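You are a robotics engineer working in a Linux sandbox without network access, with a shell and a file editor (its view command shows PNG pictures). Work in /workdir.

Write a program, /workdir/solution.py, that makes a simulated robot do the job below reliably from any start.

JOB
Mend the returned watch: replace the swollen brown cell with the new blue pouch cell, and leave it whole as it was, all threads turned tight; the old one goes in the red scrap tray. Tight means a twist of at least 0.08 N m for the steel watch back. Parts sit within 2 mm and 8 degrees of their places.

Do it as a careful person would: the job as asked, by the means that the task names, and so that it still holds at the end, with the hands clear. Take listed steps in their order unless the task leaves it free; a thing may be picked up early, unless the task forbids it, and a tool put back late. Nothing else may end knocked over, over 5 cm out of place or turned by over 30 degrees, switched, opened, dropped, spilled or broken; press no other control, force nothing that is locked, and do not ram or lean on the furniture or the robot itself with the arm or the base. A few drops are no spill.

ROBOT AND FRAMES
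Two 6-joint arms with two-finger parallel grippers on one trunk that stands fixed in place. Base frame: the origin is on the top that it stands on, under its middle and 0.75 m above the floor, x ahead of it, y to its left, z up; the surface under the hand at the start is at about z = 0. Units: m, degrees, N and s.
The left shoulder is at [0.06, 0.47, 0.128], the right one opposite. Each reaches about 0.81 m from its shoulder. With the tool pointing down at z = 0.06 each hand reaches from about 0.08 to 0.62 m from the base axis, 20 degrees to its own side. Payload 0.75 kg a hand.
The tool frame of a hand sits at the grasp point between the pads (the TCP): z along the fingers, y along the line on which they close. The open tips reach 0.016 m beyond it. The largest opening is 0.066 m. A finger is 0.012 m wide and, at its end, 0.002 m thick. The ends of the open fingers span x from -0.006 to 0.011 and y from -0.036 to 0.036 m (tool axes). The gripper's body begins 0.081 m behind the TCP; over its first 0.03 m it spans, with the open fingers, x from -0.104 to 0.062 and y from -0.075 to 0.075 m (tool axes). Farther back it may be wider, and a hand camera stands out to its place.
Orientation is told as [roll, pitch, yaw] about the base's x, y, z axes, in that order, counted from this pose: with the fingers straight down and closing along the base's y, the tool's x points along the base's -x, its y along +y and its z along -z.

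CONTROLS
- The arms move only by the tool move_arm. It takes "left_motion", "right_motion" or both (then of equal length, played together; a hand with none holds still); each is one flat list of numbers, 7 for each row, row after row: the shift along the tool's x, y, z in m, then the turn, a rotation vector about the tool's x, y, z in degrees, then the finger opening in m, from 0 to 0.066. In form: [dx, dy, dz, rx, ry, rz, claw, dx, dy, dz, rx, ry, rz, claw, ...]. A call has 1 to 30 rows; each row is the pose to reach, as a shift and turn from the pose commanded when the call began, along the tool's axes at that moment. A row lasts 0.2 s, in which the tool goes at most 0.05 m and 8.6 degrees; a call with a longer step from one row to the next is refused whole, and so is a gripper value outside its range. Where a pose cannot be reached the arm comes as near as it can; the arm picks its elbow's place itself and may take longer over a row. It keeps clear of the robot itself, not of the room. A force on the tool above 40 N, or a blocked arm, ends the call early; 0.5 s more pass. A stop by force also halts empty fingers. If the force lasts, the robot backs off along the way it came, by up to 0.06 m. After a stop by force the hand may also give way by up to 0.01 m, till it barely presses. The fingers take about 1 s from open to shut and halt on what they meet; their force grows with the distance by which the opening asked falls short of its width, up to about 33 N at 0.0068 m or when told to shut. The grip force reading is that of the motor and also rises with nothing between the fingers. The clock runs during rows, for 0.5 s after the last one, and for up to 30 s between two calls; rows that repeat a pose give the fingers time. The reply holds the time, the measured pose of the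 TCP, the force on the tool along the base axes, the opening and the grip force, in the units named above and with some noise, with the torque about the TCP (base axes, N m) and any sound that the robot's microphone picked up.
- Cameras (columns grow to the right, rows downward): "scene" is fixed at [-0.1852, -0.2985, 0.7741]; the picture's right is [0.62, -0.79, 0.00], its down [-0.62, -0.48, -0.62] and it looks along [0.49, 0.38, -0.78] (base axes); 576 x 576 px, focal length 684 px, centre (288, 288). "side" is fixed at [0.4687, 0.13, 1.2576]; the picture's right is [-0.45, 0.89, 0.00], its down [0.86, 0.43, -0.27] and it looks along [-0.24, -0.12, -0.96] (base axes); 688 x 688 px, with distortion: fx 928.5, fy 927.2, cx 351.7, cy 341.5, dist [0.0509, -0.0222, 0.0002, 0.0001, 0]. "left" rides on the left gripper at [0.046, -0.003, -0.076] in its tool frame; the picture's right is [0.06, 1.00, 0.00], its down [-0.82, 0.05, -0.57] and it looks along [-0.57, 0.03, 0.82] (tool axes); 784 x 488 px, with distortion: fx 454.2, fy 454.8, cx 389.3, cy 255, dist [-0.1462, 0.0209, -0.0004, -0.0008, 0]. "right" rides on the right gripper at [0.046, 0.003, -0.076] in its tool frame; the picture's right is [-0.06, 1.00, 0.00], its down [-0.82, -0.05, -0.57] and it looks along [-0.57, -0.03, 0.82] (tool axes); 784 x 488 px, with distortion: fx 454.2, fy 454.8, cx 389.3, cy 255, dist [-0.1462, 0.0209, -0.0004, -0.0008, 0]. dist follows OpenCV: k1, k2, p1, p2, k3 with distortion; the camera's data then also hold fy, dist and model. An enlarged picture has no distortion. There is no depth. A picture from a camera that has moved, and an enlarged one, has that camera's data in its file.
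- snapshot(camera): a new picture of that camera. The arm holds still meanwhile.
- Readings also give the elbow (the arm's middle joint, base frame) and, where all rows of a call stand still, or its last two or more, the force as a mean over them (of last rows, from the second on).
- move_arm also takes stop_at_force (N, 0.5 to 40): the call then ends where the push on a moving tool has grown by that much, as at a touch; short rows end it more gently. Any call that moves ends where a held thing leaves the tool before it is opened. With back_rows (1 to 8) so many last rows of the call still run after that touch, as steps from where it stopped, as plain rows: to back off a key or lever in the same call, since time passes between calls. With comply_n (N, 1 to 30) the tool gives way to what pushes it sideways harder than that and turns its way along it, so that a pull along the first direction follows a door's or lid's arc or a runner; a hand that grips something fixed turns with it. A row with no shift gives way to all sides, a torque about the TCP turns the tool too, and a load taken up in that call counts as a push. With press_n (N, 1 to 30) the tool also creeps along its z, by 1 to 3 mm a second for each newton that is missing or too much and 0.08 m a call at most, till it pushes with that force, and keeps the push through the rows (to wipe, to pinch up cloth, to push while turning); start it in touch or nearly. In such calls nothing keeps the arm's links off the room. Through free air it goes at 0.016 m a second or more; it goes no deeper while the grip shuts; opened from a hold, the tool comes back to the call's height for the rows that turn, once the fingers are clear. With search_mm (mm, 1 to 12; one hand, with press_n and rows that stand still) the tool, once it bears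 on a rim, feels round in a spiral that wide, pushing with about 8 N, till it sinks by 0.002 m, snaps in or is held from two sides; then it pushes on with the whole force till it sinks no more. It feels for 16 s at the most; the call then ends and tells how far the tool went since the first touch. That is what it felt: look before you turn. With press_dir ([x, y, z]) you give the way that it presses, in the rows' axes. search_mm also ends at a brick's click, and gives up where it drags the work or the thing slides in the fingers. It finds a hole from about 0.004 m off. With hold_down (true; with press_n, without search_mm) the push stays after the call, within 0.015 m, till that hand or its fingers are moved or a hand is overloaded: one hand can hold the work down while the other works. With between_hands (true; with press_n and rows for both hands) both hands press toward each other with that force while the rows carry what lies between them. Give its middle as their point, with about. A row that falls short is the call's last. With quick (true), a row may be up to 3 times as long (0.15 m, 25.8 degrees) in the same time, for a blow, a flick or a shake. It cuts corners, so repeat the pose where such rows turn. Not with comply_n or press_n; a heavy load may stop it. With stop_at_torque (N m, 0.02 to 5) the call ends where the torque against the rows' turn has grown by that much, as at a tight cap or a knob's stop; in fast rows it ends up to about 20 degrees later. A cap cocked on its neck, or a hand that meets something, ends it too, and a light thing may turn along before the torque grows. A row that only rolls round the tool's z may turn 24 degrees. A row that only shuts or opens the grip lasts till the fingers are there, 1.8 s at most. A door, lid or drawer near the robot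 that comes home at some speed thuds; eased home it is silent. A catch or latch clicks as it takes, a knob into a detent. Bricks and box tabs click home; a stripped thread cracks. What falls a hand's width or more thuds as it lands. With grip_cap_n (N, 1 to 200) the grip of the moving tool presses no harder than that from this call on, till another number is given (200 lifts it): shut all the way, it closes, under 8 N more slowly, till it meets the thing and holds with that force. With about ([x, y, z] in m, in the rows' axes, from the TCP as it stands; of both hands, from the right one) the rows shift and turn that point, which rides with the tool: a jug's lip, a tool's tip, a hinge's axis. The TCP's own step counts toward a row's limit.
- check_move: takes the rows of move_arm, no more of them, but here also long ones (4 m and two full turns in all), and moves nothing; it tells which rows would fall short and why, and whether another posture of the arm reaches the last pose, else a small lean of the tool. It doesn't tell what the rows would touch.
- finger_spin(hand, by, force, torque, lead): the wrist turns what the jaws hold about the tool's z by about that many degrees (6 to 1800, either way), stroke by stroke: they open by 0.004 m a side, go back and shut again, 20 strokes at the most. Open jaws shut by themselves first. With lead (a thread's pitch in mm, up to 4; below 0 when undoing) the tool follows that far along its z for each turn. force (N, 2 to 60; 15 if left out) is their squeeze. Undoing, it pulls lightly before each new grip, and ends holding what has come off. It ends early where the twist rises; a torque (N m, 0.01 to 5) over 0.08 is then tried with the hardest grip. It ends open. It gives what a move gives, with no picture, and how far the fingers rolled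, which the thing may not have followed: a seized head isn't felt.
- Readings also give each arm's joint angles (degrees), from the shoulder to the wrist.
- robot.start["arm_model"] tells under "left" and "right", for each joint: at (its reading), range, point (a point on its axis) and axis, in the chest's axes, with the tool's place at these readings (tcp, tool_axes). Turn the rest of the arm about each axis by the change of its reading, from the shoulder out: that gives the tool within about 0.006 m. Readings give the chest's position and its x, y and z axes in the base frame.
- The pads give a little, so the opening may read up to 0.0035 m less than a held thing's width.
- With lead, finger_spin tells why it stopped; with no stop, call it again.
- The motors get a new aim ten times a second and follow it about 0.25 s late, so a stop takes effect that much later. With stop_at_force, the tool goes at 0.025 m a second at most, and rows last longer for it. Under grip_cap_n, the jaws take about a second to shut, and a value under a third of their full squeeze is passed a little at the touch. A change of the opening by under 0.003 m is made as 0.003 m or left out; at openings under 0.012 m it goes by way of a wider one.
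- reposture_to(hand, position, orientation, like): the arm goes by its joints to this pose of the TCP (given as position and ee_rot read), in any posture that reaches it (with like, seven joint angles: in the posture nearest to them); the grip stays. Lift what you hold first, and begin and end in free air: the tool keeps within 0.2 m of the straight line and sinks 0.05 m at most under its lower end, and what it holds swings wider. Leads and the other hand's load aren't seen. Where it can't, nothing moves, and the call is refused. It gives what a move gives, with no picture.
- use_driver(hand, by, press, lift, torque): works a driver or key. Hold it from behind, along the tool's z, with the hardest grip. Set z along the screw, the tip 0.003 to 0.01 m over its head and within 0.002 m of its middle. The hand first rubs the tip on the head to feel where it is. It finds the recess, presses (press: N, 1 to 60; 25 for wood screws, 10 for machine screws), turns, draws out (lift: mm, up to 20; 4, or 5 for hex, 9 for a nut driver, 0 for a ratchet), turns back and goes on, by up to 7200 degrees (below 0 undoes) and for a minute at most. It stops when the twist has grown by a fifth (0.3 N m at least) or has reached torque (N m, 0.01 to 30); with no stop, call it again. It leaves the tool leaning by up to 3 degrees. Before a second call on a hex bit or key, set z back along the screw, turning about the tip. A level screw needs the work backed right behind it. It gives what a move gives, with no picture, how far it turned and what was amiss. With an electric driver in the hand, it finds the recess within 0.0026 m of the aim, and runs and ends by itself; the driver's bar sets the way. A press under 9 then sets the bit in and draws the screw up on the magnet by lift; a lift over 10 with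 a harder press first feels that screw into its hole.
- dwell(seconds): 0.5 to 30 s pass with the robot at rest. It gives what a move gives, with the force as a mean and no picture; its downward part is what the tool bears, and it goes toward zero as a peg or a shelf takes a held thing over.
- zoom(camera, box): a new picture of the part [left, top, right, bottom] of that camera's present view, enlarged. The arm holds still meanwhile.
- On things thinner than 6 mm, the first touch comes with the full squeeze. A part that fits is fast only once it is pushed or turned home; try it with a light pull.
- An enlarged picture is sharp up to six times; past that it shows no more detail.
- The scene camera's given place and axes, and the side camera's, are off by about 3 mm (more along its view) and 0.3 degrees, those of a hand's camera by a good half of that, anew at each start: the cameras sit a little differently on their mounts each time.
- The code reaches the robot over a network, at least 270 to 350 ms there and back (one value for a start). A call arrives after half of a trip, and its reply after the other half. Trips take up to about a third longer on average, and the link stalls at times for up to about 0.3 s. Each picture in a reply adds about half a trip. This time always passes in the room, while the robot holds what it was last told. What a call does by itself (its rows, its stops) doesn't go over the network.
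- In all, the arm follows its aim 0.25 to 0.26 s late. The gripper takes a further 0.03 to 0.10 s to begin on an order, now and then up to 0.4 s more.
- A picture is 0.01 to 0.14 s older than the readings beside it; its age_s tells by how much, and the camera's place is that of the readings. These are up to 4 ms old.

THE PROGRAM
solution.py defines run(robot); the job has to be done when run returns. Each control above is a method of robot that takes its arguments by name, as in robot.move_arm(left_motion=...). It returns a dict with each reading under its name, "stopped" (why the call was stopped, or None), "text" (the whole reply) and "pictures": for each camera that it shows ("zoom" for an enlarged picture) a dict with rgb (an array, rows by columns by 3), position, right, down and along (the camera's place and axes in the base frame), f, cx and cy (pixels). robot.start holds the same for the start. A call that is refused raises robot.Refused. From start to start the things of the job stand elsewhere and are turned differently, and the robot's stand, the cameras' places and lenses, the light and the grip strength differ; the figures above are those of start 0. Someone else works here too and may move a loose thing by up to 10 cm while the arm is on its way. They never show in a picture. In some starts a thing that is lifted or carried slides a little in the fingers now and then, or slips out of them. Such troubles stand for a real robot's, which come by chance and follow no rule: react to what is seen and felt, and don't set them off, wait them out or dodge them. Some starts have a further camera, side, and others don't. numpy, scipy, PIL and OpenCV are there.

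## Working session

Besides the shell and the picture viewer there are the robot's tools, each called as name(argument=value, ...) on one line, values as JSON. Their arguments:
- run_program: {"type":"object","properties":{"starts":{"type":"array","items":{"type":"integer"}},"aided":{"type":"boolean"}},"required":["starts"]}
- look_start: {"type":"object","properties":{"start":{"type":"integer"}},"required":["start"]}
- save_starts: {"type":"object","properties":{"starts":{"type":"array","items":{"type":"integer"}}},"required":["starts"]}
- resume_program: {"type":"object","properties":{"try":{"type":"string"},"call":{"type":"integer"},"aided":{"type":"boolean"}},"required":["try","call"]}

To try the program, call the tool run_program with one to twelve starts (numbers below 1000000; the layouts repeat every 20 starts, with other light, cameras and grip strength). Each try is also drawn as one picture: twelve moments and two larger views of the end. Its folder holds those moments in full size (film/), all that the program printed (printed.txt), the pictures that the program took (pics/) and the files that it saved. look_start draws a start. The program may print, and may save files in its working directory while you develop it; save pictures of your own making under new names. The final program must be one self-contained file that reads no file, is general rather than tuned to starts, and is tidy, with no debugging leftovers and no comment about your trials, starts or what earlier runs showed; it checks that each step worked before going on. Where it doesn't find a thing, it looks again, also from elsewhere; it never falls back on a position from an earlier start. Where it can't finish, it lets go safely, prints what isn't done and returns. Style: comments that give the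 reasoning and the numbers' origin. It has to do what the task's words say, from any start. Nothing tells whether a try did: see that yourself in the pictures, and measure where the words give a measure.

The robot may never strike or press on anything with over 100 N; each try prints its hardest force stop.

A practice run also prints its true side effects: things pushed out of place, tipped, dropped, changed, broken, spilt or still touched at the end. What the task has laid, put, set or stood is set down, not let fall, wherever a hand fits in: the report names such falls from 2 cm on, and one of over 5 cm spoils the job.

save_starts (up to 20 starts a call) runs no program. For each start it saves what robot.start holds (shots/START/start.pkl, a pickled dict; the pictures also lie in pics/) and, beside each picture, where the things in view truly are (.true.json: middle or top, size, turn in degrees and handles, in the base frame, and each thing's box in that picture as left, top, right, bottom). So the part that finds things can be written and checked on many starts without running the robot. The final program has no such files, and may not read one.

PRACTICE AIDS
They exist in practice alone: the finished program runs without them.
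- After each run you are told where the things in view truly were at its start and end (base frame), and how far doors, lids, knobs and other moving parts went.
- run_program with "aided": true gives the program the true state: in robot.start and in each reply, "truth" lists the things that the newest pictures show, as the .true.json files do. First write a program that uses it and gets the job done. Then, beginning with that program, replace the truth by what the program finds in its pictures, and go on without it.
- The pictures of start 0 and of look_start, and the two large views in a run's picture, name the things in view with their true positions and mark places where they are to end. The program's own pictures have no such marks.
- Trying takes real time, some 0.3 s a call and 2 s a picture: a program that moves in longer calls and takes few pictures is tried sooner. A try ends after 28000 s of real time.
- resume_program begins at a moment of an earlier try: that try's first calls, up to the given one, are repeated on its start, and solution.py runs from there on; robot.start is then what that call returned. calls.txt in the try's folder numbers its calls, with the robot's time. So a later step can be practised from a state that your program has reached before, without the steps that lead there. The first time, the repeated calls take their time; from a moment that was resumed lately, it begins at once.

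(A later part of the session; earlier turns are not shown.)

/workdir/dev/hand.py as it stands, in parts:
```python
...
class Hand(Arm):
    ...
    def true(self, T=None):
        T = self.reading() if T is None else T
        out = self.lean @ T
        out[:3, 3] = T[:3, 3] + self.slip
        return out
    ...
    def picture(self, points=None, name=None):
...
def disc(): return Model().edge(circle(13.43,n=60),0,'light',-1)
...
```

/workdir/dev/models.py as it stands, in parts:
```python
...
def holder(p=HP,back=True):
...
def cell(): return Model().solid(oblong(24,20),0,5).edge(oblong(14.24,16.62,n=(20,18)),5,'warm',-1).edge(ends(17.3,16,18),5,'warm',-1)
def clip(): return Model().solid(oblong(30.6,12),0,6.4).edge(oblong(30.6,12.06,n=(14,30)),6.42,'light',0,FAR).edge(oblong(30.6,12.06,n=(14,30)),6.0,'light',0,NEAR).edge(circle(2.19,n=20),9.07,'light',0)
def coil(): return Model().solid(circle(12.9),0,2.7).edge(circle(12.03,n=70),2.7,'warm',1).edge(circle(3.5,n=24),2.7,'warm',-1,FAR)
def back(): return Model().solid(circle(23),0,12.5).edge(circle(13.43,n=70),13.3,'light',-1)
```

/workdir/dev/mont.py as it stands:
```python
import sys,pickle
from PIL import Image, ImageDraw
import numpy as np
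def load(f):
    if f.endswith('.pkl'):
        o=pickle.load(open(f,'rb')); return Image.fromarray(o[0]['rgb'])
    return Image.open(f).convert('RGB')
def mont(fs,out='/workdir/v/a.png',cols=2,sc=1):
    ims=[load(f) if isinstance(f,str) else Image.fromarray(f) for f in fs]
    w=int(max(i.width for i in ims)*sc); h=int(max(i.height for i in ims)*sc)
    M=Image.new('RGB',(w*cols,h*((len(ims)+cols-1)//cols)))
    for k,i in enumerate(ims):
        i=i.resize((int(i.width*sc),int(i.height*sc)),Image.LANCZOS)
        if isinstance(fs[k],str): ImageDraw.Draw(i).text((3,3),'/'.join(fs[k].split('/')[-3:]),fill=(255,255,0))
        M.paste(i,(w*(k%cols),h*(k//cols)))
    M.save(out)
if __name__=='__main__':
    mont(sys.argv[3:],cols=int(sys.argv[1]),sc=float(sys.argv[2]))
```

View /workdir/v/a.png

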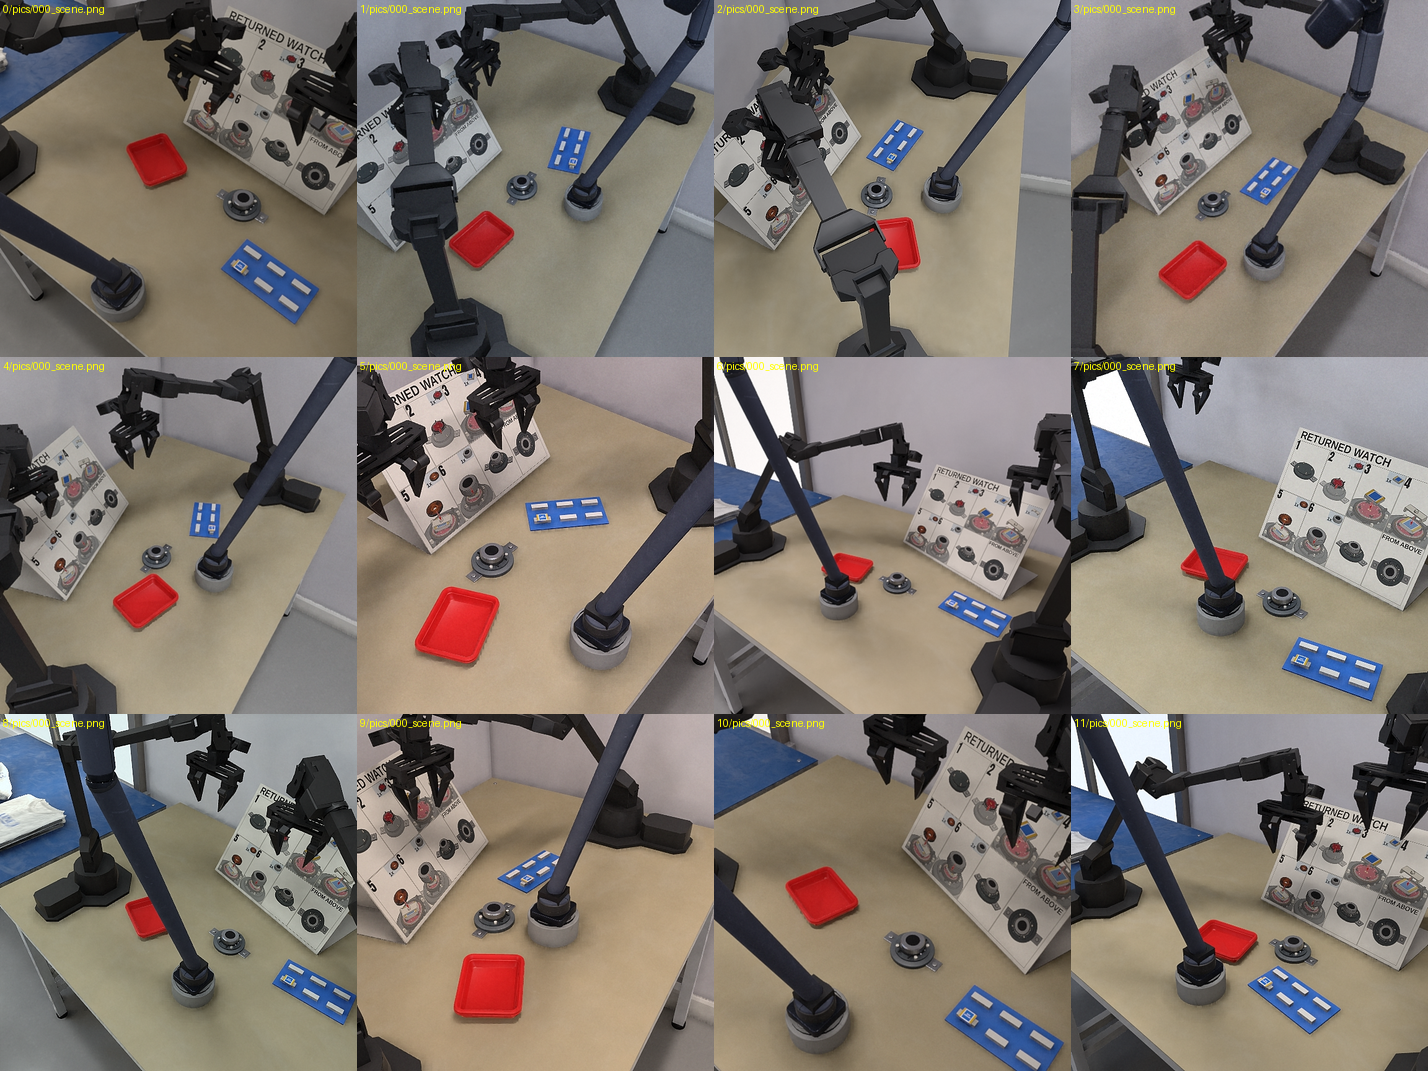

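```bash
cd /workdir; R=runs; python3 dev/mont.py 3 0.62 $R/011_start14/002_look.pkl $R/011_start14/003_look.pkl $R/012_start14/010_coil0.pkl $R/012_start14/011_coil1.pkl $R/012_start14/016_coil4.pkl $R/013_start14/002_clip0.pkl $R/013_start14/008_clip4.pkl $R/013_start14/020_old-90.pkl $R/013_start14/025_tray0.pkl $R/015_start14/008_blue.pkl $R/015_start14/039_back.pkl $R/015_start14/043_look.pkl; python3 - <<'E'
import json
for s in range(20):
    out=[]
    d={}
    for cam in ('scene','side','left','right'):
        try: tr=json.load(open(f'shots/{s}/pics/000_{cam}.true.json'))['things']
        except: continue
        for t in tr:
            if 'centre' in t: d[t['name']]=t
    import os
    print(s, 'side' if os.path.exists(f'shots/{s}/pics/000_side.png') else '    ', *['%s (%d,%d,%d)'%(k.split()[-1],v['centre'][0]*1e3,v['centre'][1]*1e3,v['yaw']) for k,v in sorted(d.items()) if 'back' not in k])
E
```

```text
0 side cell (186,-149,-93) tray (300,159,-117) leaflet (523,-26,-96) case (320,-70,-90) rest (205,-206,-93)
1 side cell (88,-113,-75) tray (166,228,-101) leaflet (408,141,-96) case (170,30,-90) rest (124,-162,-75)
2 side cell (155,-94,-110) tray (93,171,-70) leaflet (411,13,-107) case (170,30,-90) rest (157,-154,-110)
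3 side cell (129,-184,-88) tray (118,124,-94) leaflet (410,-163,-89) case (220,-70,-90) rest (153,-240,-88)
4 side cell (98,-159,-63) tray (96,169,-104) leaflet (425,112,-71) case (170,30,-90) rest (143,-199,-63)
5 side cell (269,-172,-132) tray (201,133,-65) leaflet (488,-153,-85) case (270,-20,-90) rest (249,-228,-132)
6 side cell (174,-246,-94) tray (139,98,-77) leaflet (427,-170,-106) case (170,-70,-90) rest (193,-303,-94)
7 side cell (1,-201,-76) leaflet (374,-84,-94) case (120,-70,-90) rest (36,-250,-76)
8 side cell (172,-149,-82) tray (76,240,-111) leaflet (430,34,-101) case (170,30,-90) rest (201,-201,-82)
9 side cell (130,-117,-100) tray (12,196,-61) leaflet (362,-3,-77) case (120,30,-90) rest (143,-176,-100)
10 side cell (162,-180,-91) tray (205,206,-107) leaflet (465,-43,-109) case (220,-20,-90) rest (184,-236,-91)
11 side cell (87,-97,-97) tray (131,67,-78) leaflet (429,-82,-95) case (220,-70,-90) rest (102,-155,-97)
12 side cell (42,-208,-79) tray (101,179,-122) leaflet (369,-17,-103) case (120,-20,-90) rest (74,-259,-79)
13 side cell (175,-208,-121) tray (192,165,-67) leaflet (386,86,-89) case (170,-20,-90) rest (166,-268,-121)
14 side cell (134,-180,-98) tray (200,158,-68) leaflet (517,-111,-101) case (270,-20,-90) rest (149,-238,-98)
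15 side cell (144,-120,-87) tray (151,136,-107) leaflet (496,-115,-95) case (270,-20,-90) rest (169,-175,-87)
16 side cell (156,-131,-125) tray (74,167,-114) leaflet (425,-51,-94) case (170,30,-90) rest (143,-190,-125)
17 side cell (176,-130,-106) tray (86,245,-82) leaflet (429,11,-79) case (170,30,-90) rest (182,-190,-106)
18 side cell (153,-130,-56) tray (201,216,-102) leaflet (496,-82,-78) case (270,30,-90) rest (202,-164,-56)
19 side cell (219,-133,-122) tray (166,180,-75) leaflet (530,-14,-75) case (270,-20,-90) rest (207,-192,-122)
```

View /workdir/v/a.png

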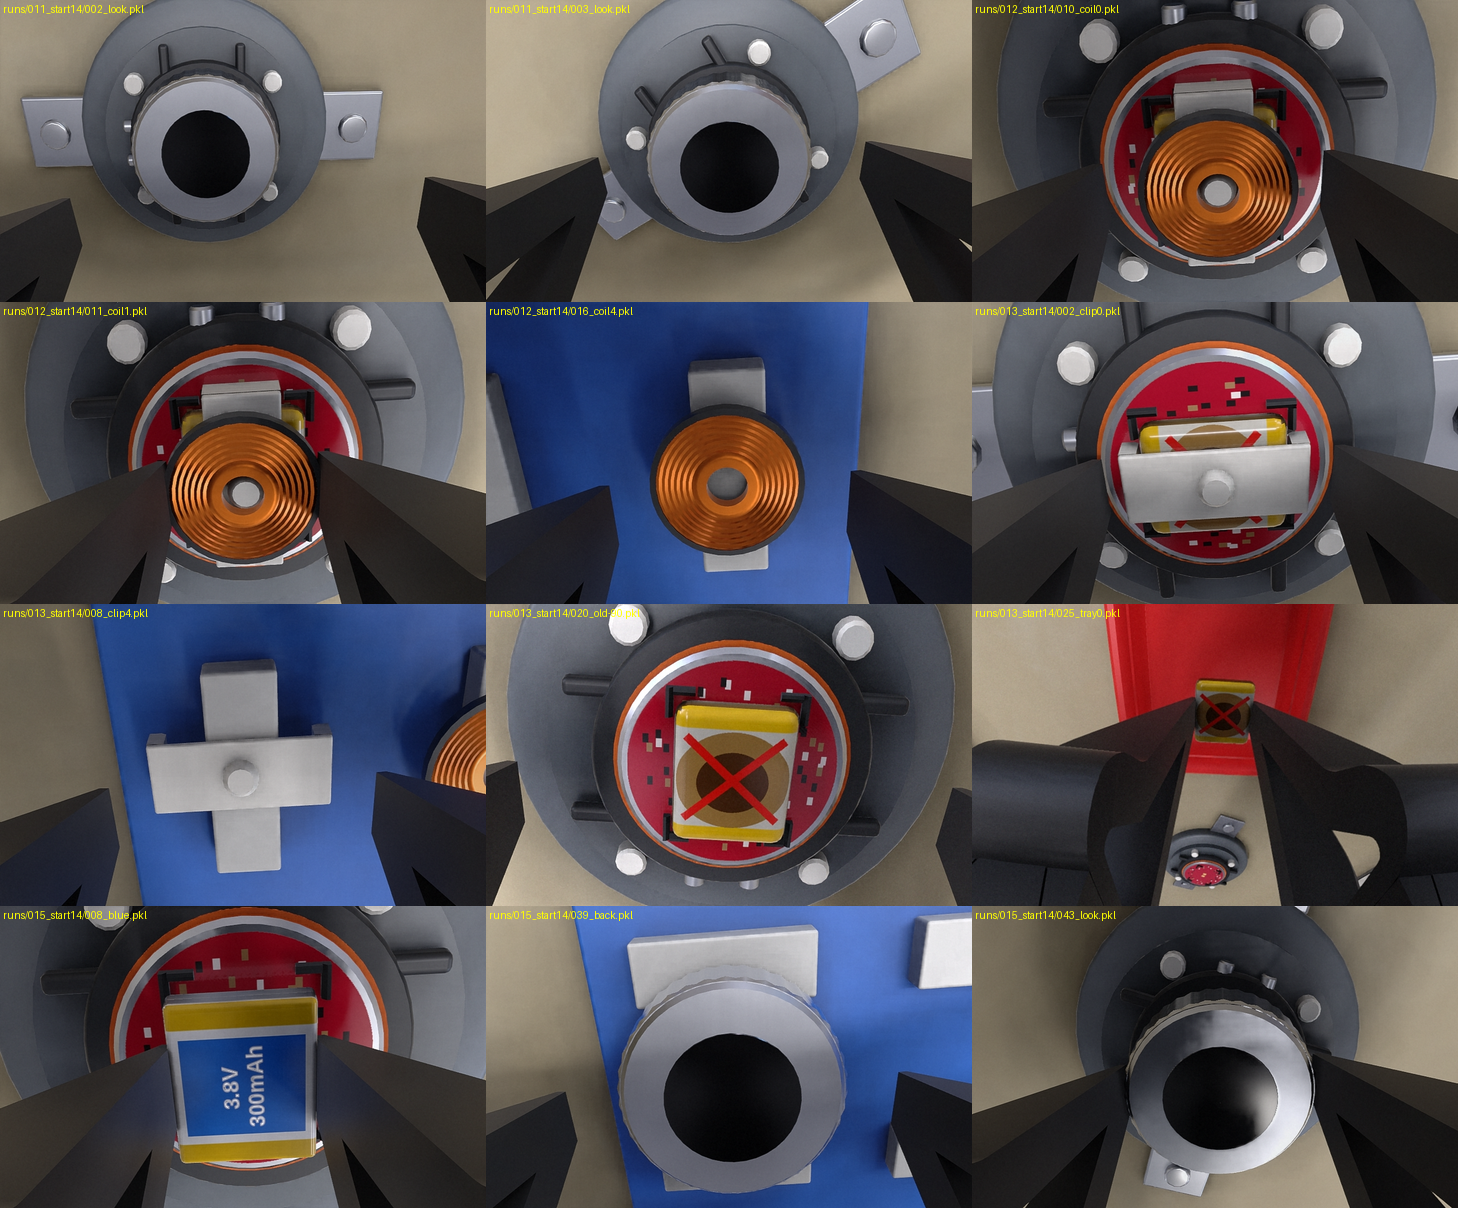

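```bash
cd /workdir; python3 dev/mont.py 3 0.6 shots/{0,7,11}/pics/000_left.png shots/{0,7,11}/pics/000_right.png; ls runs/02*/ | head -60; python3 - <<'E'
import pickle
s=pickle.load(open('shots/7/start.pkl','rb'))
print(s.keys()); print(s['text'][:1500]); print(s['arm_model']['right']); print({k:v for k,v in s['pictures']['scene'].items() if k!='rgb'})
E
```

```text
runs/020_start5/:
001_cal.pkl
002_look.pkl
003_look.pkl
004_look.pkl
005_back.pkl
006_back.pkl
007_look.pkl
008_back.pkl
009_look.pkl
010_back.pkl
011_look.pkl
012_back.pkl
013_look.pkl
014_back.pkl
calls.txt
film
film.png
pics
printed.txt
solution.py
state.st

runs/021_start5/:
calls.txt
film
film.png
printed.txt
solution.py

runs/022_start5/:
calls.txt
film
film.png
printed.txt
solution.py

runs/023_start1/:
calls.txt
film
film.png
pics
printed.txt
solution.py

runs/023_start11/:
calls.txt
film
film.png
pics
printed.txt
solution.py

runs/023_start9/:
calls.txt
film
film.png
pics
printed.txt
solution.py
dict_keys(['stopped', 'text', 'clock', 'left_position', 'left_ee_rot', 'left_contact_force', 'left_ft_torque', 'left_grip_width', 'left_grasp_force', 'left_joint angles', 'left_elbow', 'right_position', 'right_ee_rot', 'right_contact_force', 'right_ft_torque', 'right_grip_width', 'right_grasp_force', 'right_joint angles', 'right_elbow', 'chest position', 'chest axes', 'pictures', 'arm_model'])
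clock: 0.0
left_position: [0.3967, 0.4695, 0.2587]
left_ee_rot: [0.1, 0.6, 0.1]
left_contact_force: [0.6, 0.0, 0.3]
left_ft_torque: [0.03, -0.03, -0.01]
left_grip_width: 0.0659
left_grasp_force: 0.0
left_joint angles: [0.1, -3.7, 0.0, 88.5, -0.1, 95.8, 0.2]
left_elbow: [0.0999, 0.4699, 0.431]
right_position: [0.2989, -0.3942, 0.2631]
right_ee_rot: [0.0, 0.4, 0.1]
right_contact_force: [-0.6, -0.2, 0.2]
right_ft_torque: [0.0, -0.05, 0.0]
right_grip_width: 0.0659
right_grasp_force: 0.1
right_joint angles: [17.5, -19.9, 0.0, 103.7, 0.1, 96.6, 17.4]
right_elbow: [0.0159, -0.484, 0.4301]
chest position: [-0.0001, 0.0001, 0.1281]
chest axes: [[1.0, 0.0, 0.0], [0.0, 1.0, 0.0], [0.0, 0.0, 1.0]]
{'at': [17.51, -19.89, 0.0, 103.69, 0.12, 96.64, 17.4], 'range': [[-175.0, 175.0], [-104.0, 70.0], [0.0, 0.0], [2.0, 178.0], [-175.0, 175.0], [-105.0, 126.0], [-175.0, 175.0]], 'point': [[0.06, -0.47, -0.048], [0.06, -0.47, 0.0], [0.06, -0.47, 0.0], [0.0161, -0.4839, 0.3024], [0.2057, -0.424, 0.324], [0.3005, -0.3941, 0.3348], [0.2996, -0.3942, 0.23]], 'axis': [[0.0, 0.0, 1.0], [-0.3009, 0.9537, 0.0], [0.0, 0.0, 0.0], [-0.3009, 0.9537, 0.0], [0.9481, 0.2991, 0.1079], [-0.3011, 0.9536, 0.0022], [-0.0081, -0.0003, -1.0]], 'slides': [False, False, False, False, False, False, False], 'tcp': [0.2989, -0.3942, 0.135], 'tool_axes': [[-1.0, -0.0014, 0.0073], [-0.0015, 1.0, -0.0003], [-0.0073, -0.0003, -1.0]]}
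{'position': array([-0.5492, -0.5266,  0.7145]), 'right': array([ 0.6329, -0.7743,  0.    ]), 'down': array([-0.4274, -0.3494, -0.8338]), 'along': array([ 0.6456,  0.5277, -0.552 ]), 'f': 786.4, 'cx': 288.0, 'cy': 288.0, 'age_s': 0.101}
```

View /workdir/v/a.png

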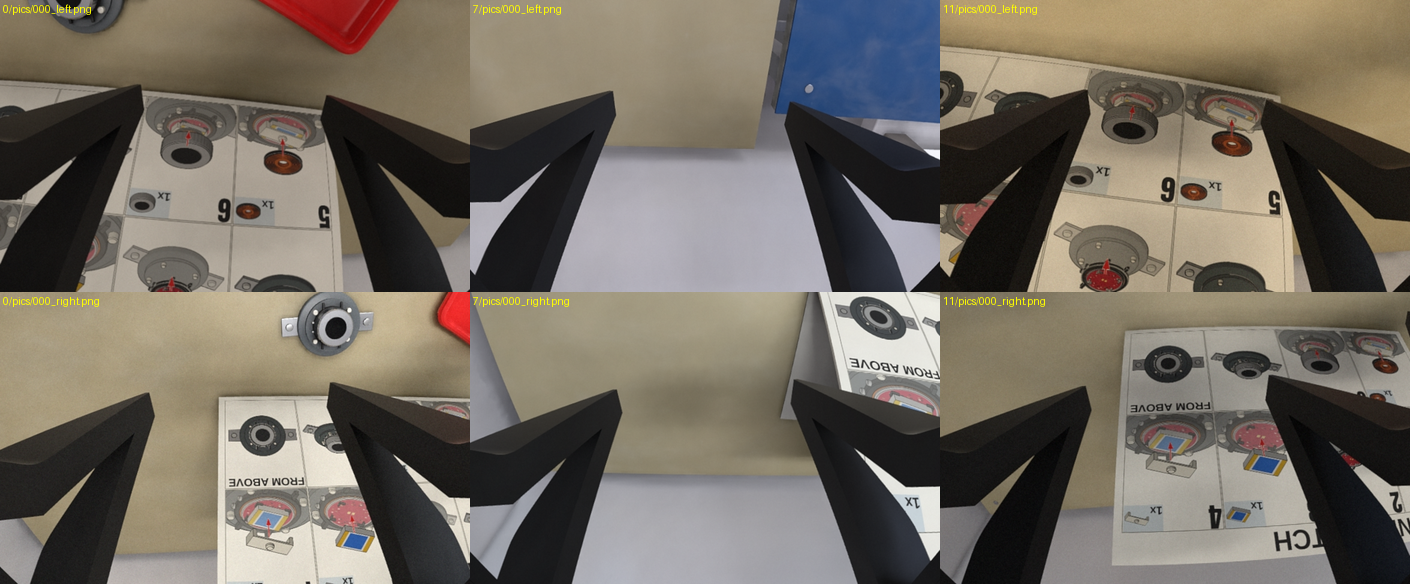

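```bash
mkdir -p /workdir/src; cd /workdir; cat > src/a_geom.py <<'E'
"""Replace the cell of a watch that lies face down in a bolted holder.

The watch is a stack: board, cell, clip, coil, screw back.  It is taken apart onto the
parts rest, the old cell goes to the tray, and it is built up again round the new cell.

The arms' readings are off by millimetres and degrees, the seats leave half a millimetre.
So every grasp and every landing is steered by the hand's camera: edge models of the part
and of what it stands on are fitted to one picture, which gives their relative pose free
of the arm's errors, and only the last few millimetres are left to the readings.

Units are mm, degrees and N; a pose is a 4 x 4 matrix.
"""
import itertools

import cv2
import numpy as np
from scipy.ndimage import gaussian_filter1d, maximum_filter
from scipy.spatial.transform import Rotation


class Trouble(Exception):
    """A step went wrong; it can be tried again."""


class Stuck(Exception):
    """The job cannot go on."""


# ---------------------------------------------------------------- poses

def pose(xyz=(0, 0, 0), turn=(0, 0, 0)):
    T = np.eye(4)
    T[:3, :3] = Rotation.from_rotvec(turn, degrees=True).as_matrix()
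    T[:3, 3] = xyz
    return T


def flat(x=0.0, y=0.0, z=0.0, yaw=0.0):
    return pose((x, y, z), (0, 0, yaw))


def above(T, lift):
    return flat(z=lift) @ T


def apply(T, points):
    return np.asarray(points, float) @ T[:3, :3].T + T[:3, 3]


def turn_of(T):
    return Rotation.from_matrix(T[:3, :3]).as_rotvec(degrees=True)


def yaw_of(T):
    return np.degrees(np.arctan2(T[1, 0], T[0, 0]))


def tilt_of(T):
    return np.degrees(np.arccos(np.clip(T[2, 2], -1, 1)))


def wrapped(angle, period=360):
    return (angle + period / 2) % period - period / 2


def gap(A, B):
    """The shift and the turn that lead from A to B, along the outer axes."""
    return np.r_[B[:3, 3] - A[:3, 3], turn_of(B @ inv(A))]


def between(A, B, share):
    step = share * gap(A, B)
    T = pose(turn=step[3:]) @ A
    T[:3, 3] = A[:3, 3] + step[:3]
    return T


def levelling(T):
    """The smallest turn that stands T's z axis upright."""
    axis = np.cross(T[:3, 2], (0, 0, 1))
    return pose(turn=tilt_of(T) * axis / (norm(axis) + 1e-12))


inv, norm = np.linalg.inv, np.linalg.norm
DOWN = pose(turn=(0, 180, 0))  # the tool's axes with the fingers straight down


E
cat > src/b_vision.py <<'E'
# ---------------------------------------------------------------- fitting edge models

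# An edge is sought in brightness or in a colour ratio, which shadows hardly change.
LIGHT, WARM, RED = range(3)
# A side wall has its top's colour, so the outline seen is the far top edge and the near foot.
ALWAYS, FAR, NEAR = 0, 1, -1


class View:
    """A picture with its lens.  Points are given in the camera's own frame."""

    def __init__(self, rgb, focal, centre, dist=(0, 0, 0, 0)):
        self.rgb, self.focal, self.centre, self.dist = rgb, np.array(focal), np.array(centre), dist
        self.size = np.array(rgb.shape[1::-1])
        self.hidden = np.zeros(rgb.shape[:2], np.uint8)
        self.pose = np.eye(4)
        r, g, b = cv2.split(cv2.GaussianBlur(rgb.astype(np.float32), (0, 0), 0.7))
        total = r + g + b + 30  # the 30 keeps the ratios quiet where it is black
        self.planes = total / 3, 4 * (r - b) / total, 4 * (r - g) / total

    @classmethod
    def of(cls, picture):
        # The robot counts pixels from their corner, OpenCV from their middle.
        view = cls(picture['rgb'], (picture['f'], picture.get('fy', picture['f'])),
                   (picture['cx'] - 0.5, picture['cy'] - 0.5), picture.get('dist', (0, 0, 0, 0)))
        axes = np.c_[picture['right'], picture['down'], picture['along']]
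        view.pose = pose(1e3 * np.array(picture['position']),
                         Rotation.from_matrix(axes).as_rotvec(degrees=True))
        return view

    def pixels(self, points):
        xy = points[..., :2] / np.maximum(points[..., 2:], 5.0)
        x, y = xy[..., 0], xy[..., 1]
        k1, k2, p1, p2 = self.dist[:4]
        r2 = np.minimum(x * x + y * y, 3.0)  # far outside the picture the polynomial runs wild
        gain = 1 + k1 * r2 + k2 * r2 * r2
        bent = np.stack([x * gain + 2 * p1 * x * y + p2 * (r2 + 2 * x * x),
                         y * gain + 2 * p2 * x * y + p1 * (r2 + 2 * y * y)], -1)
        return bent * self.focal + self.centre

    def cover(self, solids):
        """Per pixel, the number (from 1) of the last convex solid on it, with a 2 px rim."""
        mask = np.zeros_like(self.hidden)
        for number, corners in enumerate(solids, 1):
            uv = np.clip(self.pixels(corners), -2e4, 2e4).round().astype(np.int32)
            cv2.fillConvexPoly(mask, cv2.convexHull(uv), number)
        return cv2.dilate(mask, np.ones((5, 5), np.uint8))

    def overhead(self, X, height, half, step):
        """The picture as the same camera would take it looking straight down on X's top, so
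        that a shift along that top is a plain shift of pixels.  Its pose is in X's frame."""
        ticks = step * np.arange(-half, half + 1)
        x, y = np.meshgrid(ticks, -ticks)
        uv = self.pixels(apply(X, np.dstack([x, y, np.full_like(x, height)]))).astype(np.float32)
        blur = 0.35 * step * self.focal[0] / X[2, 3]
        rgb = cv2.remap(cv2.GaussianBlur(self.rgb, (0, 0), blur), uv, None, cv2.INTER_LINEAR)
        eye = inv(X)[:3, 3]
        view = View(rgb, [(eye[2] - height) / step] * 2, half + eye[:2] * (1, -1) / step)
        view.pose = pose(eye, (180, 0, 0))
        view.hidden = cv2.dilate(cv2.remap(self.hidden, uv, None, cv2.INTER_NEAREST, borderValue=1),
                                 np.ones((5, 5), np.uint8))
        return view


def oval(a, b=None, x=0.0, y=0.0):
    """Points round an ellipse, and their outward normals."""
    b = b or a
    count = int(np.clip(5 * a, 20, 110))
    angles = 2 * np.pi * (np.arange(count) + 0.5) / count
    ring = np.c_[np.cos(angles), np.sin(angles)]
    normals = ring * (b, a)
    return ring * (a, b) + (x, y), normals / norm(normals, axis=1, keepdims=True)


def sides(length, width, x=0.0, y=0.0, corner=0.7):
    """The four sides of an oblong, its two ends first, each as points and normals."""
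    found = []
    for across, along, axis in ((length, width, 0), (width, length, 1)):
        run = np.linspace(-1, 1, int(np.clip(along / 0.9, 4, 28))) * (along / 2 - corner)
        for normal in np.eye(2)[axis], -np.eye(2)[axis]:
            points = (x, y) + normal * across / 2 + np.outer(run, normal[::-1])
            found.append((points, np.tile(normal, (len(run), 1))))
    return found


class Model:
    """Edge points of a thing, and convex solids that hide the edges added before them."""

    EDGE = np.dtype([('point', float, 3), ('normal', float, 3), ('along', float, 3), ('plane', int),
                     ('sign', int), ('side', int), ('layer', int), ('number', int)])

    def __init__(self):
        self.edges, self.solids = np.zeros(0, self.EDGE), []

    def add(self, points, normals, along, plane, sign, side=ALWAYS):
        """sign: 1 if the plane's value is higher inside, -1 if lower, 0 if either may be."""
        new = np.zeros(len(points), self.EDGE)
        values = points, normals, along, plane, sign, side, len(self.solids), len(self.edges)
        for name, value in zip(self.EDGE.names, values):
            new[name] = value
        self.edges = np.concatenate([self.edges, new])
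        return self

    def edge(self, outlines, z, plane, sign, side=ALWAYS):
        for points, normals in outlines:
            normals = np.c_[normals, np.zeros(len(points))]
            self.add(np.c_[points, np.full(len(points), z)], normals,
                     np.cross((0, 0, 1), normals), plane, sign, side)
        return self

    def solid(self, outlines, foot, top):
        rim = np.vstack([points + 0.3 * normals for points, normals in outlines])
        self.solids.append(np.vstack([np.c_[rim, np.full(len(rim), z)] for z in (foot, top)]))
        return self

    def block(self, outlines, foot, top, plane, sign):
        self.solid(outlines, foot, top).edge(outlines, top, plane, sign, FAR)
        return self.edge(outlines, foot, plane, sign, NEAR)

    @property
    def radius(self):
        return norm(self.edges['point'][:, :2], axis=1).max()

    def seen(self, view, X, hidden=True):
        """The edge points in sight at the pose X, their pixels and their normals there."""
        edges = self.edges
        facing = ((inv(X)[:3, 3] - edges['point']) * edges['normal']).sum(1)
        uv = view.pixels(apply(X, edges['point']))
        keep = (edges['side'] * facing <= 0) & (uv > 4).all(1) & (uv < view.size - 5).all(1)
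        edges, uv = edges[keep], uv[keep]
        column, row = uv.round().astype(int).T
        keep = view.cover([apply(X, s) for s in self.solids])[row, column] <= edges['layer']
        if hidden:
            keep &= view.hidden[row, column] == 0
        edges, uv = edges[keep], uv[keep]
        along, outward = (view.pixels(apply(X, edges['point'] + 0.1 * edges[name])) - uv
                          for name in ('along', 'normal'))
        normals = along[:, ::-1] * (1, -1) / (norm(along, axis=1, keepdims=True) + 1e-9)
        return edges, uv, normals * np.sign((outward * normals).sum(1, keepdims=True))


def nearest_edges(view, edges, uv, normals, reach):
    """How far along each normal the picture has the edge (px), and the trust in it (0 to 1)."""
    steps = np.arange(-reach - 3, reach + 3.01, 0.5)
    slope = np.zeros((len(edges), len(steps)))
    for plane in np.unique(edges['plane']):
        mine = edges['plane'] == plane
        across = normals[mine, None]
        lines = [uv[mine, None] + steps[:, None] * across + aside * across[..., ::-1] * (1, -1)
                 for aside in (-1.5, 0, 1.5)]
        profile = np.mean([cv2.remap(view.planes[plane], line.astype(np.float32), None,
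                                     cv2.INTER_LINEAR, borderMode=cv2.BORDER_REPLICATE)
                           for line in lines], axis=0)
        slope[mine] = -2 * gaussian_filter1d(profile, 1.6, order=1, mode='nearest')
        if plane == LIGHT:  # as a share of the brightness there, so that the light doesn't count
            slope[mine] /= gaussian_filter1d(profile, 12, mode='nearest') + 10
    sign = edges['sign'][:, None]
    slope = np.where(sign == 0, np.abs(slope), np.maximum(sign * slope, 0))
    peaks = (slope == maximum_filter(slope, (1, 3))) & (np.abs(steps) <= reach + 0.5)
    merit = peaks * np.sqrt(slope) * np.exp(-0.5 * (steps / reach) ** 2)
    rows, best = np.arange(len(edges)), np.clip(merit.argmax(1), 1, len(steps) - 2)
    a, b, c = (slope[rows, best + k] for k in (-1, 0, 1))
    summit = 0.25 * np.clip((a - c) / np.minimum(a - 2 * b + c, -1e-9), -1, 1)
    # The cameras' grain makes slopes of up to 0.015 a pixel; 0.055 is a sure edge.
    return steps[best] + summit, (merit[rows, best] > 0) * np.clip((b - 0.015) / 0.04, 0, 1)


class Fit:
    """A pose in the camera's frame, with how many of the edge points in sight were found
    (count), their share, and the share on the edge that was found worst (weakest)."""

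    def __init__(self, X, numbers=(), found=()):
        self.X, self.count = X, int(np.sum(found))
        self.share = self.count / max(len(found), 1)
        groups = [found[numbers == n] for n in np.unique(numbers)]
        self.weakest = min((g.mean() for g in groups if len(g) >= 8), default=0.0)
        self.merit = self.count * self.share


def refine(view, model, X, doubt, reach=12.0):
    """Robust least squares from the pose X, which is trusted to `doubt` (3 mm, 3 degrees)."""
    prior, stiffness = X, np.array(doubt, float) ** -2
    nudges = [pose(d[:3], d[3:]) for d in 0.01 * np.eye(6)]
    for reach in np.geomspace(max(reach, 3.0), 2.5, 5):
        edges, uv, normals = model.seen(view, X)
        if len(edges) < 8:
            return Fit(X)
        shift, trust = nearest_edges(view, edges, uv, normals, reach)
        goals = uv + shift[:, None] * normals

        def misses(Y):
            return ((goals - view.pixels(apply(Y, edges['point']))) * normals).sum(1)

        for scale in reach / 2, reach / 4, reach / 6 + 0.2:
            miss = misses(X)
            J = np.stack([(miss - misses(X @ nudge)) / 0.01 for nudge in nudges], 1)
            # Neighbouring points share their errors, so each counts as good to 2 px only.
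            weight = trust / (1 + (miss / scale) ** 2) ** 2 / 4
            drift = gap(np.eye(4), inv(prior) @ X)
            step = np.linalg.solve(J.T @ (J * weight[:, None]) + np.diag(stiffness),
                                   J.T @ (weight * miss) - stiffness * drift)
            X = X @ pose(step[:3], step[3:])
    return Fit(X, edges['number'], (np.abs(misses(X)) < 1.5) & (trust > 0.3))


def sweep(view, model, X, reach, turns, step):
    """Slide the model over its own plane within `reach` of X, at each of the turns, and score
    how well the picture's slopes line up with its edges.  Yields the best (score, pose)."""
    span = int(np.ceil(reach / step))
    half = span + int(1.3 * model.radius / step) + 8
    top = view.overhead(X, model.edges['point'][:, 2].mean(), half, step)
    slopes = {}
    for plane in np.unique(model.edges['plane']):
        values = np.log(top.planes[plane]) if plane == LIGHT else top.planes[plane]
        slope = np.dstack([cv2.Sobel(values, cv2.CV_32F, *order) for order in ((1, 0), (0, 1))]) / 8
        slope *= (top.hidden == 0)[..., None] / (norm(slope, axis=2, keepdims=True) + 0.04)
        slopes[plane] = np.pad(slope, ((span, span), (span, span), (0, 0)))
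    for turn in turns:
        edges, uv, normals = model.seen(top, inv(top.pose) @ flat(yaw=turn), hidden=False)
        some = slice(None, None, len(edges) // 160 + 1)
        total = np.zeros((2 * span + 1,) * 2, np.float32)
        for edge, (u, v), (nu, nv) in zip(edges[some], uv[some].round().astype(int), normals[some].tolist()):
            window = slopes[edge['plane']][v:v + 2 * span + 1, u:u + 2 * span + 1]
            fall = -nu * window[..., 0] - nv * window[..., 1]
            total += np.maximum(int(edge['sign']) * fall, 0) ** 2 if edge['sign'] else 0.7 * fall ** 2
        peaks = np.argwhere((total == maximum_filter(total, 9)) & (total > 0.7 * total.max()))
        for v, u in peaks:
            yield total[v, u] / len(uv[some]), X @ flat((u - span) * step, (span - v) * step, 0, turn)


def locate(view, model, guesses, reach, turns, doubt, tries=2):
    """Fits of the model within `reach` of any of the guessed poses, the best first."""
    guesses = [X for X in guesses if X[2, 3] > 40 and inv(X)[2, 3] > 40]  # before the lens, face up
    if not guesses:
        return [Fit(np.eye(4))]
    scale = view.focal[0] / np.mean([X[2, 3] for X in guesses])
    grain = np.clip(scale * model.radius / 35, 1.2, 6)  # px a step: 70 steps across the thing
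    scored = [hit for X in guesses for hit in sweep(view, model, X, reach, turns, grain / scale)]
    starts = []
    for _, X in sorted(scored, key=lambda hit: -hit[0]):
        steps = [gap(X, Y) for Y in starts]
        if all(norm(s[:3]) > 0.1 * model.radius or norm(s[3:]) > 20 for s in steps):
            starts.append(X)
        if len(starts) == tries:
            break
    fits = [refine(view, model, X, doubt, 2.5 * grain) for X in starts]
    return sorted(fits, key=lambda fit: -fit.merit) or [Fit(guesses[0])]


E
cat > src/c_shapes.py <<'E'
# ---------------------------------------------------------------- the things' shapes
# Each in its own frame: z up from its foot, x along its length.  The sizes were measured
# in close-ups from several sides; an edge's height is where the picture shows it, which on
# a rounded edge is a little short of the top or foot.

def holder_model(shut):
    """The bolted holder with the case in it, its two tabs along x."""
    model = Model()
    for x in 49, -49:
        tab = sides(25.95, 23.86, x)
        model.solid(tab, 0, 3).edge(tab, 2.5, WARM, -1, FAR).edge(tab, 2.2, WARM, -1, NEAR)
    model.block([oval(41.85)], 0.3, 7.15, WARM, -1)
    model.solid([oval(33)], 10, 14).edge([oval(33)], 14.2, LIGHT, 0)
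    for x, y in itertools.product((21.5, -21.5), (18.05, -18.05)):  # the pins that hold the case
        model.block([oval(2.84, x=x, y=y)], 14.1, 18.4, LIGHT, 1)
    if shut:  # the back, with its black window
        return model.solid([oval(23)], 19, 32).edge([oval(13.43)], 32.6, LIGHT, -1)
    model.edge([oval(20.76)], 19.73, WARM, 1, NEAR)  # the orange gasket
    model.solid([oval(19)], 20, 21).edge([oval(17.96)], 21.43, RED, 1)  # the red board
    for x, y in itertools.product((11.5, -11.5), (9.5, -9.5)):  # the cell's corner guides
        model.solid(sides(5, 5, x, y), 21, 23.3)
    return model


def rest_model():
    """A blue plate with six white ribs."""
    model = Model().block(sides(170, 90), 1.1, 3.5, WARM, -1)
    for x, y in itertools.product((-56, 0, 56), (-22, 22)):
        model.block(sides(36.1, 12.2, x, y), 4.6, 12, WARM, 1)
    return model


def tray_model():
    """The straight stretches of the red tray's rim."""
    return Model().block(sides(139.2, 109.2, corner=16), 18.2, 22.2, RED, 1)


def back_model():
    return Model().solid([oval(23)], 0, 12.5).edge([oval(13.43)], 13.3, LIGHT, -1)


def coil_model():
    """The copper winding and its hole, on a black disc."""
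    model = Model().solid([oval(12.9)], 0, 2.7).edge([oval(12.03)], 2.7, WARM, 1)
    return model.edge([oval(3.5)], 2.7, WARM, -1, FAR)


def clip_model():
    """A white bridge with a peg for the coil."""
    bridge = sides(30.6, 12.06)
    model = Model().solid(bridge, 0, 6.4).edge(bridge, 6.42, LIGHT, 0, FAR)
    return model.edge(bridge, 6.0, LIGHT, 0, NEAR).edge([oval(2.19)], 9.07, LIGHT, 0)


def cell_model(new):
    """A white top with yellow ends, and on it a blue label or a brown stain."""
    model = Model().solid(sides(24, 20), 0, 5).edge(sides(17.28, 16)[:2], 5, WARM, -1)
    if new:
        return model.edge(sides(14.32, 16.76), 5, WARM, -1)
    return model.edge([oval(8.3, 9.4)], 5, WARM, 1)


TIP = np.array([3.0, 0.0, 16.1])  # the middle of the fingers' ends, in the tool's frame


def fingers_model():
    """The outlines that a hand's camera sees of its own open fingers, in the tool's frame."""
    model = Model()
    for s in 1, -1:
        for a, b, outward in (((7.3, 32.9, 16.1), (-1.7, 32.9, 16.2), (0, -1, 1)),
                              ((-1.7, 32.9, 16.2), (-12.55, 35.9, -14), (-1, -1, 0)),
                              ((8.17, 35.1, 16), (14.16, 48.14, -14), (1, 0, 1))):
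            a, b, outward = np.array([a, b, outward]) * (1, s, 1)
            model.add(a + np.linspace(0.08, 0.92, 18)[:, None] * (b - a), outward,
                      (b - a) / norm(b - a), LIGHT, -1)
    return model


def finger_solids(opening):
    """What hides the camera's view at this opening: each finger and its slide."""
    finger = [(8.5, 0, 16.3), (-2, 0, 16.3), (8.5, 2.4, 16.3), (20, 27, -40), (-29, 7, -60),
              (-29, 60, -60), (15, 60, -55)]
    slide = [(27, 4, -45), (27, 40, -45), (-20, 40, -60), (-20, 4, -60), (36, 3, -65), (36, 40, -65)]
    return [(np.array(corners) + (0, opening / 2, 0)) * (1, s, 1)
            for corners in (finger, slide) for s in (1, -1)]


E
cat src/a_geom.py src/b_vision.py src/c_shapes.py > dev/pv.py
cat > dev/h1.py <<'E'
import sys,pickle,json,time; sys.path.insert(0,'/workdir/dev')
from pv import *
np.set_printoptions(precision=1,suppress=True,linewidth=170)
M={'case':holder_model(True),'rest':rest_model(),'tray':tray_model()}
for s in range(int(sys.argv[1]),int(sys.argv[2])):
    st=pickle.load(open(f'/workdir/shots/{s}/start.pkl','rb')); tr={}
    for cam in ('scene','side','left','right'):
        for t in json.load(open(f'/workdir/shots/{s}/pics/000_{cam}.true.json'))['things']:
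            if 'centre' in t: tr[t['name'].split()[-1]]=t
    for cam in ('scene','side'):
        v=View.of(st['pictures'][cam]); out=[]; t0=time.time()
        for n,m in M.items():
            G=[inv(v.pose)@flat(x,y) for x in (80,280) for y in (-300,-100,100,300)]
            fits=locate(v,m,G,100,np.arange(-180,0,6),[5,5,3,.5,.5,5],4)
            o=[]
            for f in fits[:2]:
                T=v.pose@f.X
                e=norm(T[:2,3]-1e3*np.array(tr[n]['centre'][:2])) if n in tr else -1
                a=wrapped(yaw_of(T)-tr[n]['yaw'],180) if n in tr else 0
                o.append('%3.0f/%3.0f s%.2f'%(e,a,f.share))
            out.append(n+' '+' ; '.join(o))
        print(s,cam[:3],' | '.join(out),'%.1fs'%(time.time()-t0),flush=True)
E
(python3 dev/h1.py 0 10 > /tmp/o1 &  python3 dev/h1.py 10 20 > /tmp/o2; wait); cat /tmp/o1 /tmp/o2
```

```text
0 sce case   8/  1 s0.82 ;   8/ 78 s0.49 | rest   9/  0 s0.98 ;  49/  0 s0.59 | tray   8/  1 s1.00 ;  12/-89 s0.46 3.7s
0 sid case   3/ -0 s0.74 ;   3/ 45 s0.57 | rest   2/ -0 s0.80 ;  58/ -0 s0.54 | tray   5/ -0 s0.65 ;  19/-90 s0.50 3.7s
1 sce case  10/  0 s0.94 ;  10/ 30 s0.55 | rest  10/ -1 s0.90 ;  65/ -1 s0.62 | tray   8/ -0 s1.00 ;  26/ 90 s0.53 3.7s
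1 sid case   2/ -0 s0.90 ;   2/-80 s0.57 | rest   2/ -0 s0.93 ;  58/ -1 s0.68 | tray   2/ -0 s1.00 ;   8/ -0 s0.73 3.9s
2 sce case   3/ -0 s0.97 ;   4/-78 s0.55 | rest   3/  1 s0.99 ;  53/  0 s0.66 | tray   2/  0 s0.68 ;  22/-90 s0.45 3.8s
2 sid case   2/ -0 s0.89 ;   2/ 78 s0.52 | rest   3/  0 s0.98 ;  58/  0 s0.61 | tray   2/  0 s1.00 ;  20/ 90 s0.47 3.8s
3 sce case   8/ -0 s0.87 ;   9/-78 s0.47 | rest   7/  0 s0.94 ;  61/  0 s0.66 | tray   6/  0 s1.00 ;  28/ 90 s0.49 3.7s
3 sid case   3/ -0 s0.91 ;   4/ 79 s0.58 | rest   4/  0 s0.95 ;  56/  0 s0.61 | tray   3/ -0 s1.00 ;  24/-90 s0.51 3.4s
4 sce case   7/  0 s0.73 ;   8/ 30 s0.50 | rest  11/ -1 s0.87 ;  67/ -0 s0.61 | tray   7/  0 s1.00 ;  17/-90 s0.46 3.4s
4 sid case   1/  0 s0.92 ;   1/-79 s0.55 | rest   1/ -0 s0.91 ;  56/ -0 s0.67 | tray   2/  0 s1.00 ;  20/-89 s0.56 3.8s
5 sce case   4/  0 s0.85 ;   3/-83 s0.46 | rest   3/  0 s0.99 ;  57/  0 s0.61 | tray   3/ -0 s1.00 ;  19/ 90 s0.46 3.6s
5 sid case   4/  0 s0.89 ;   4/ 80 s0.56 | rest   5/  0 s0.96 ;  61/  0 s0.61 | tray   4/ -0 s1.00 ;  23/ 90 s0.46 3.4s
6 sce case   3/ -3 s0.77 ;   2/-48 s0.55 | rest   5/ -0 s0.98 ;  56/  0 s0.61 | tray   6/ -1 s0.64 ;  25/ 89 s0.50 3.4s
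6 sid case   2/  0 s0.98 ;   2/-81 s0.64 | rest   2/  0 s0.93 ;  56/  0 s0.61 | tray   1/ -0 s1.00 ;  21/ 89 s0.46 3.7s
7 sce case   1/ -0 s0.80 ;   1/ 83 s0.59 | rest   0/ -0 s1.00 ;  56/ -0 s0.63 | tray  -1/  0 s0.79 ;  -1/  0 s0.46 4.0s
7 sid case   3/ -0 s0.93 ;   4/-81 s0.61 | rest   4/ -0 s0.99 ;  54/ -0 s0.61 | tray  -1/  0 s1.00 ;  -1/  0 s0.46 3.8s
8 sce case   3/  0 s0.88 ;   3/-54 s0.59 | rest   2/ -0 s0.99 ;  56/ -0 s0.88 | tray   2/  0 s0.67 ;  31/  1 s0.59 3.6s
8 sid case   2/  0 s0.95 ;   1/ 79 s0.56 | rest   2/ -0 s0.95 ;  57/ -0 s0.63 | tray   2/  0 s1.00 ;  20/-90 s0.46 3.5s
9 sce case  10/  0 s0.85 ;  12/ 37 s0.64 | rest  11/  0 s0.85 ;  47/  0 s0.60 | tray   9/  0 s0.90 ;   3/  0 s0.76 3.6s
9 sid case   3/ -0 s0.99 ;   3/ 81 s0.66 | rest   3/ -0 s0.92 ;  55/ -0 s0.61 | tray   2/  0 s1.00 ;  19/-90 s0.47 3.5s
10 sce case   1/  0 s0.76 ;   3/ 80 s0.52 | rest   3/  0 s0.97 ;  59/  0 s0.86 | tray   0/ -0 s1.00 ;   2/ -0 s0.96 3.7s
10 sid case   2/  0 s0.93 ;   3/-81 s0.57 | rest   3/  0 s0.94 ;  60/  0 s0.62 | tray   0/ -0 s1.00 ;  21/ 90 s0.46 3.7s
11 sce case   8/ -0 s0.75 ;   9/-47 s0.51 | rest   7/ -1 s0.95 ;  51/ -0 s0.62 | tray   5/  1 s0.75 ;  20/ 90 s0.47 3.8s
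11 sid case   3/  0 s0.87 ;   3/ 78 s0.50 | rest   2/ -0 s0.94 ;  54/ -0 s0.61 | tray   3/  0 s1.00 ;  23/-90 s0.46 3.7s
12 sce case   2/  0 s0.87 ;   4/-89 s0.46 | rest   3/  0 s0.81 ;  56/ -0 s0.61 | tray   3/ -0 s1.00 ;  18/ 90 s0.50 3.9s
12 sid case   1/  0 s0.89 ;   0/-78 s0.48 | rest   1/  0 s0.94 ;  57/  0 s0.62 | tray   1/ -0 s0.71 ;  22/-90 s0.54 3.7s
13 sce case   7/  0 s0.88 ;   8/ 41 s0.58 | rest   9/  0 s0.99 ;  51/  0 s0.63 | tray   7/ -0 s1.00 ;  15/ -0 s0.69 3.8s
13 sid case   5/  0 s0.88 ;   5/ 78 s0.51 | rest   4/  0 s0.98 ;  51/  0 s0.62 | tray   5/ -0 s0.96 ;  11/ -0 s0.75 3.6s
14 sce case   2/  0 s0.84 ;   5/-83 s0.45 | rest   4/  1 s0.99 ;  58/  0 s0.61 | tray   3/  0 s1.00 ;  22/-90 s0.51 3.7s
14 sid case   0/  0 s0.98 ;   0/-80 s0.64 | rest   1/  0 s0.93 ;  57/  0 s0.62 | tray   0/ -0 s0.81 ;  21/ 90 s0.48 3.7s
15 sce case   2/  0 s0.75 ;   4/-84 s0.49 | rest   3/ -0 s0.93 ;  56/ -0 s0.65 | tray   3/ -1 s1.00 ;  19/ 89 s0.46 3.6s
15 sid case   3/ -0 s0.79 ;   3/ 79 s0.48 | rest   2/ -0 s0.98 ;  54/ -0 s0.61 | tray   3/ -1 s0.89 ;  19/ 89 s0.46 3.7s
16 sce case   6/ -0 s0.89 ;   8/-82 s0.53 | rest   5/ -0 s0.99 ;  55/ -0 s0.61 | tray   6/ -0 s1.00 ;  26/ 89 s0.47 3.8s
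16 sid case   3/  0 s0.85 ;   4/ 79 s0.48 | rest   3/  0 s0.95 ;  58/  0 s0.61 | tray   4/ -0 s0.54 ;  23/ 90 s0.41 3.8s
17 sce case   7/  0 s0.87 ;   9/-30 s0.52 | rest   6/ -0 s0.98 ;  52/ -0 s0.61 | tray   6/ -0 s0.99 ;  22/ 90 s0.48 3.8s
17 sid case   3/  0 s0.89 ;   4/-83 s0.54 | rest   3/ -0 s0.98 ;  58/ -0 s0.61 | tray   3/ -0 s1.00 ;  24/ 90 s0.47 3.6s
18 sce case   9/ -0 s0.89 ;   9/-78 s0.56 | rest   9/ -0 s0.93 ;  48/ -0 s0.65 | tray   8/  0 s1.00 ;  27/-89 s0.47 3.5s
18 sid case   3/  0 s0.95 ;   3/ 79 s0.62 | rest   3/ -0 s0.88 ;  58/ -1 s0.61 | tray   4/  0 s1.00 ;  15/  0 s0.71 3.4s
19 sce case   3/  0 s0.95 ;   5/-78 s0.55 | rest   4/ -0 s0.99 ;  57/ -0 s0.61 | tray   2/  0 s1.00 ;  10/  0 s0.73 3.4s
19 sid case   3/  0 s0.90 ;   3/-85 s0.54 | rest   2/ -0 s0.91 ;  54/ -0 s0.61 | tray   3/ -0 s1.00 ;  20/-90 s0.56 3.4s
```

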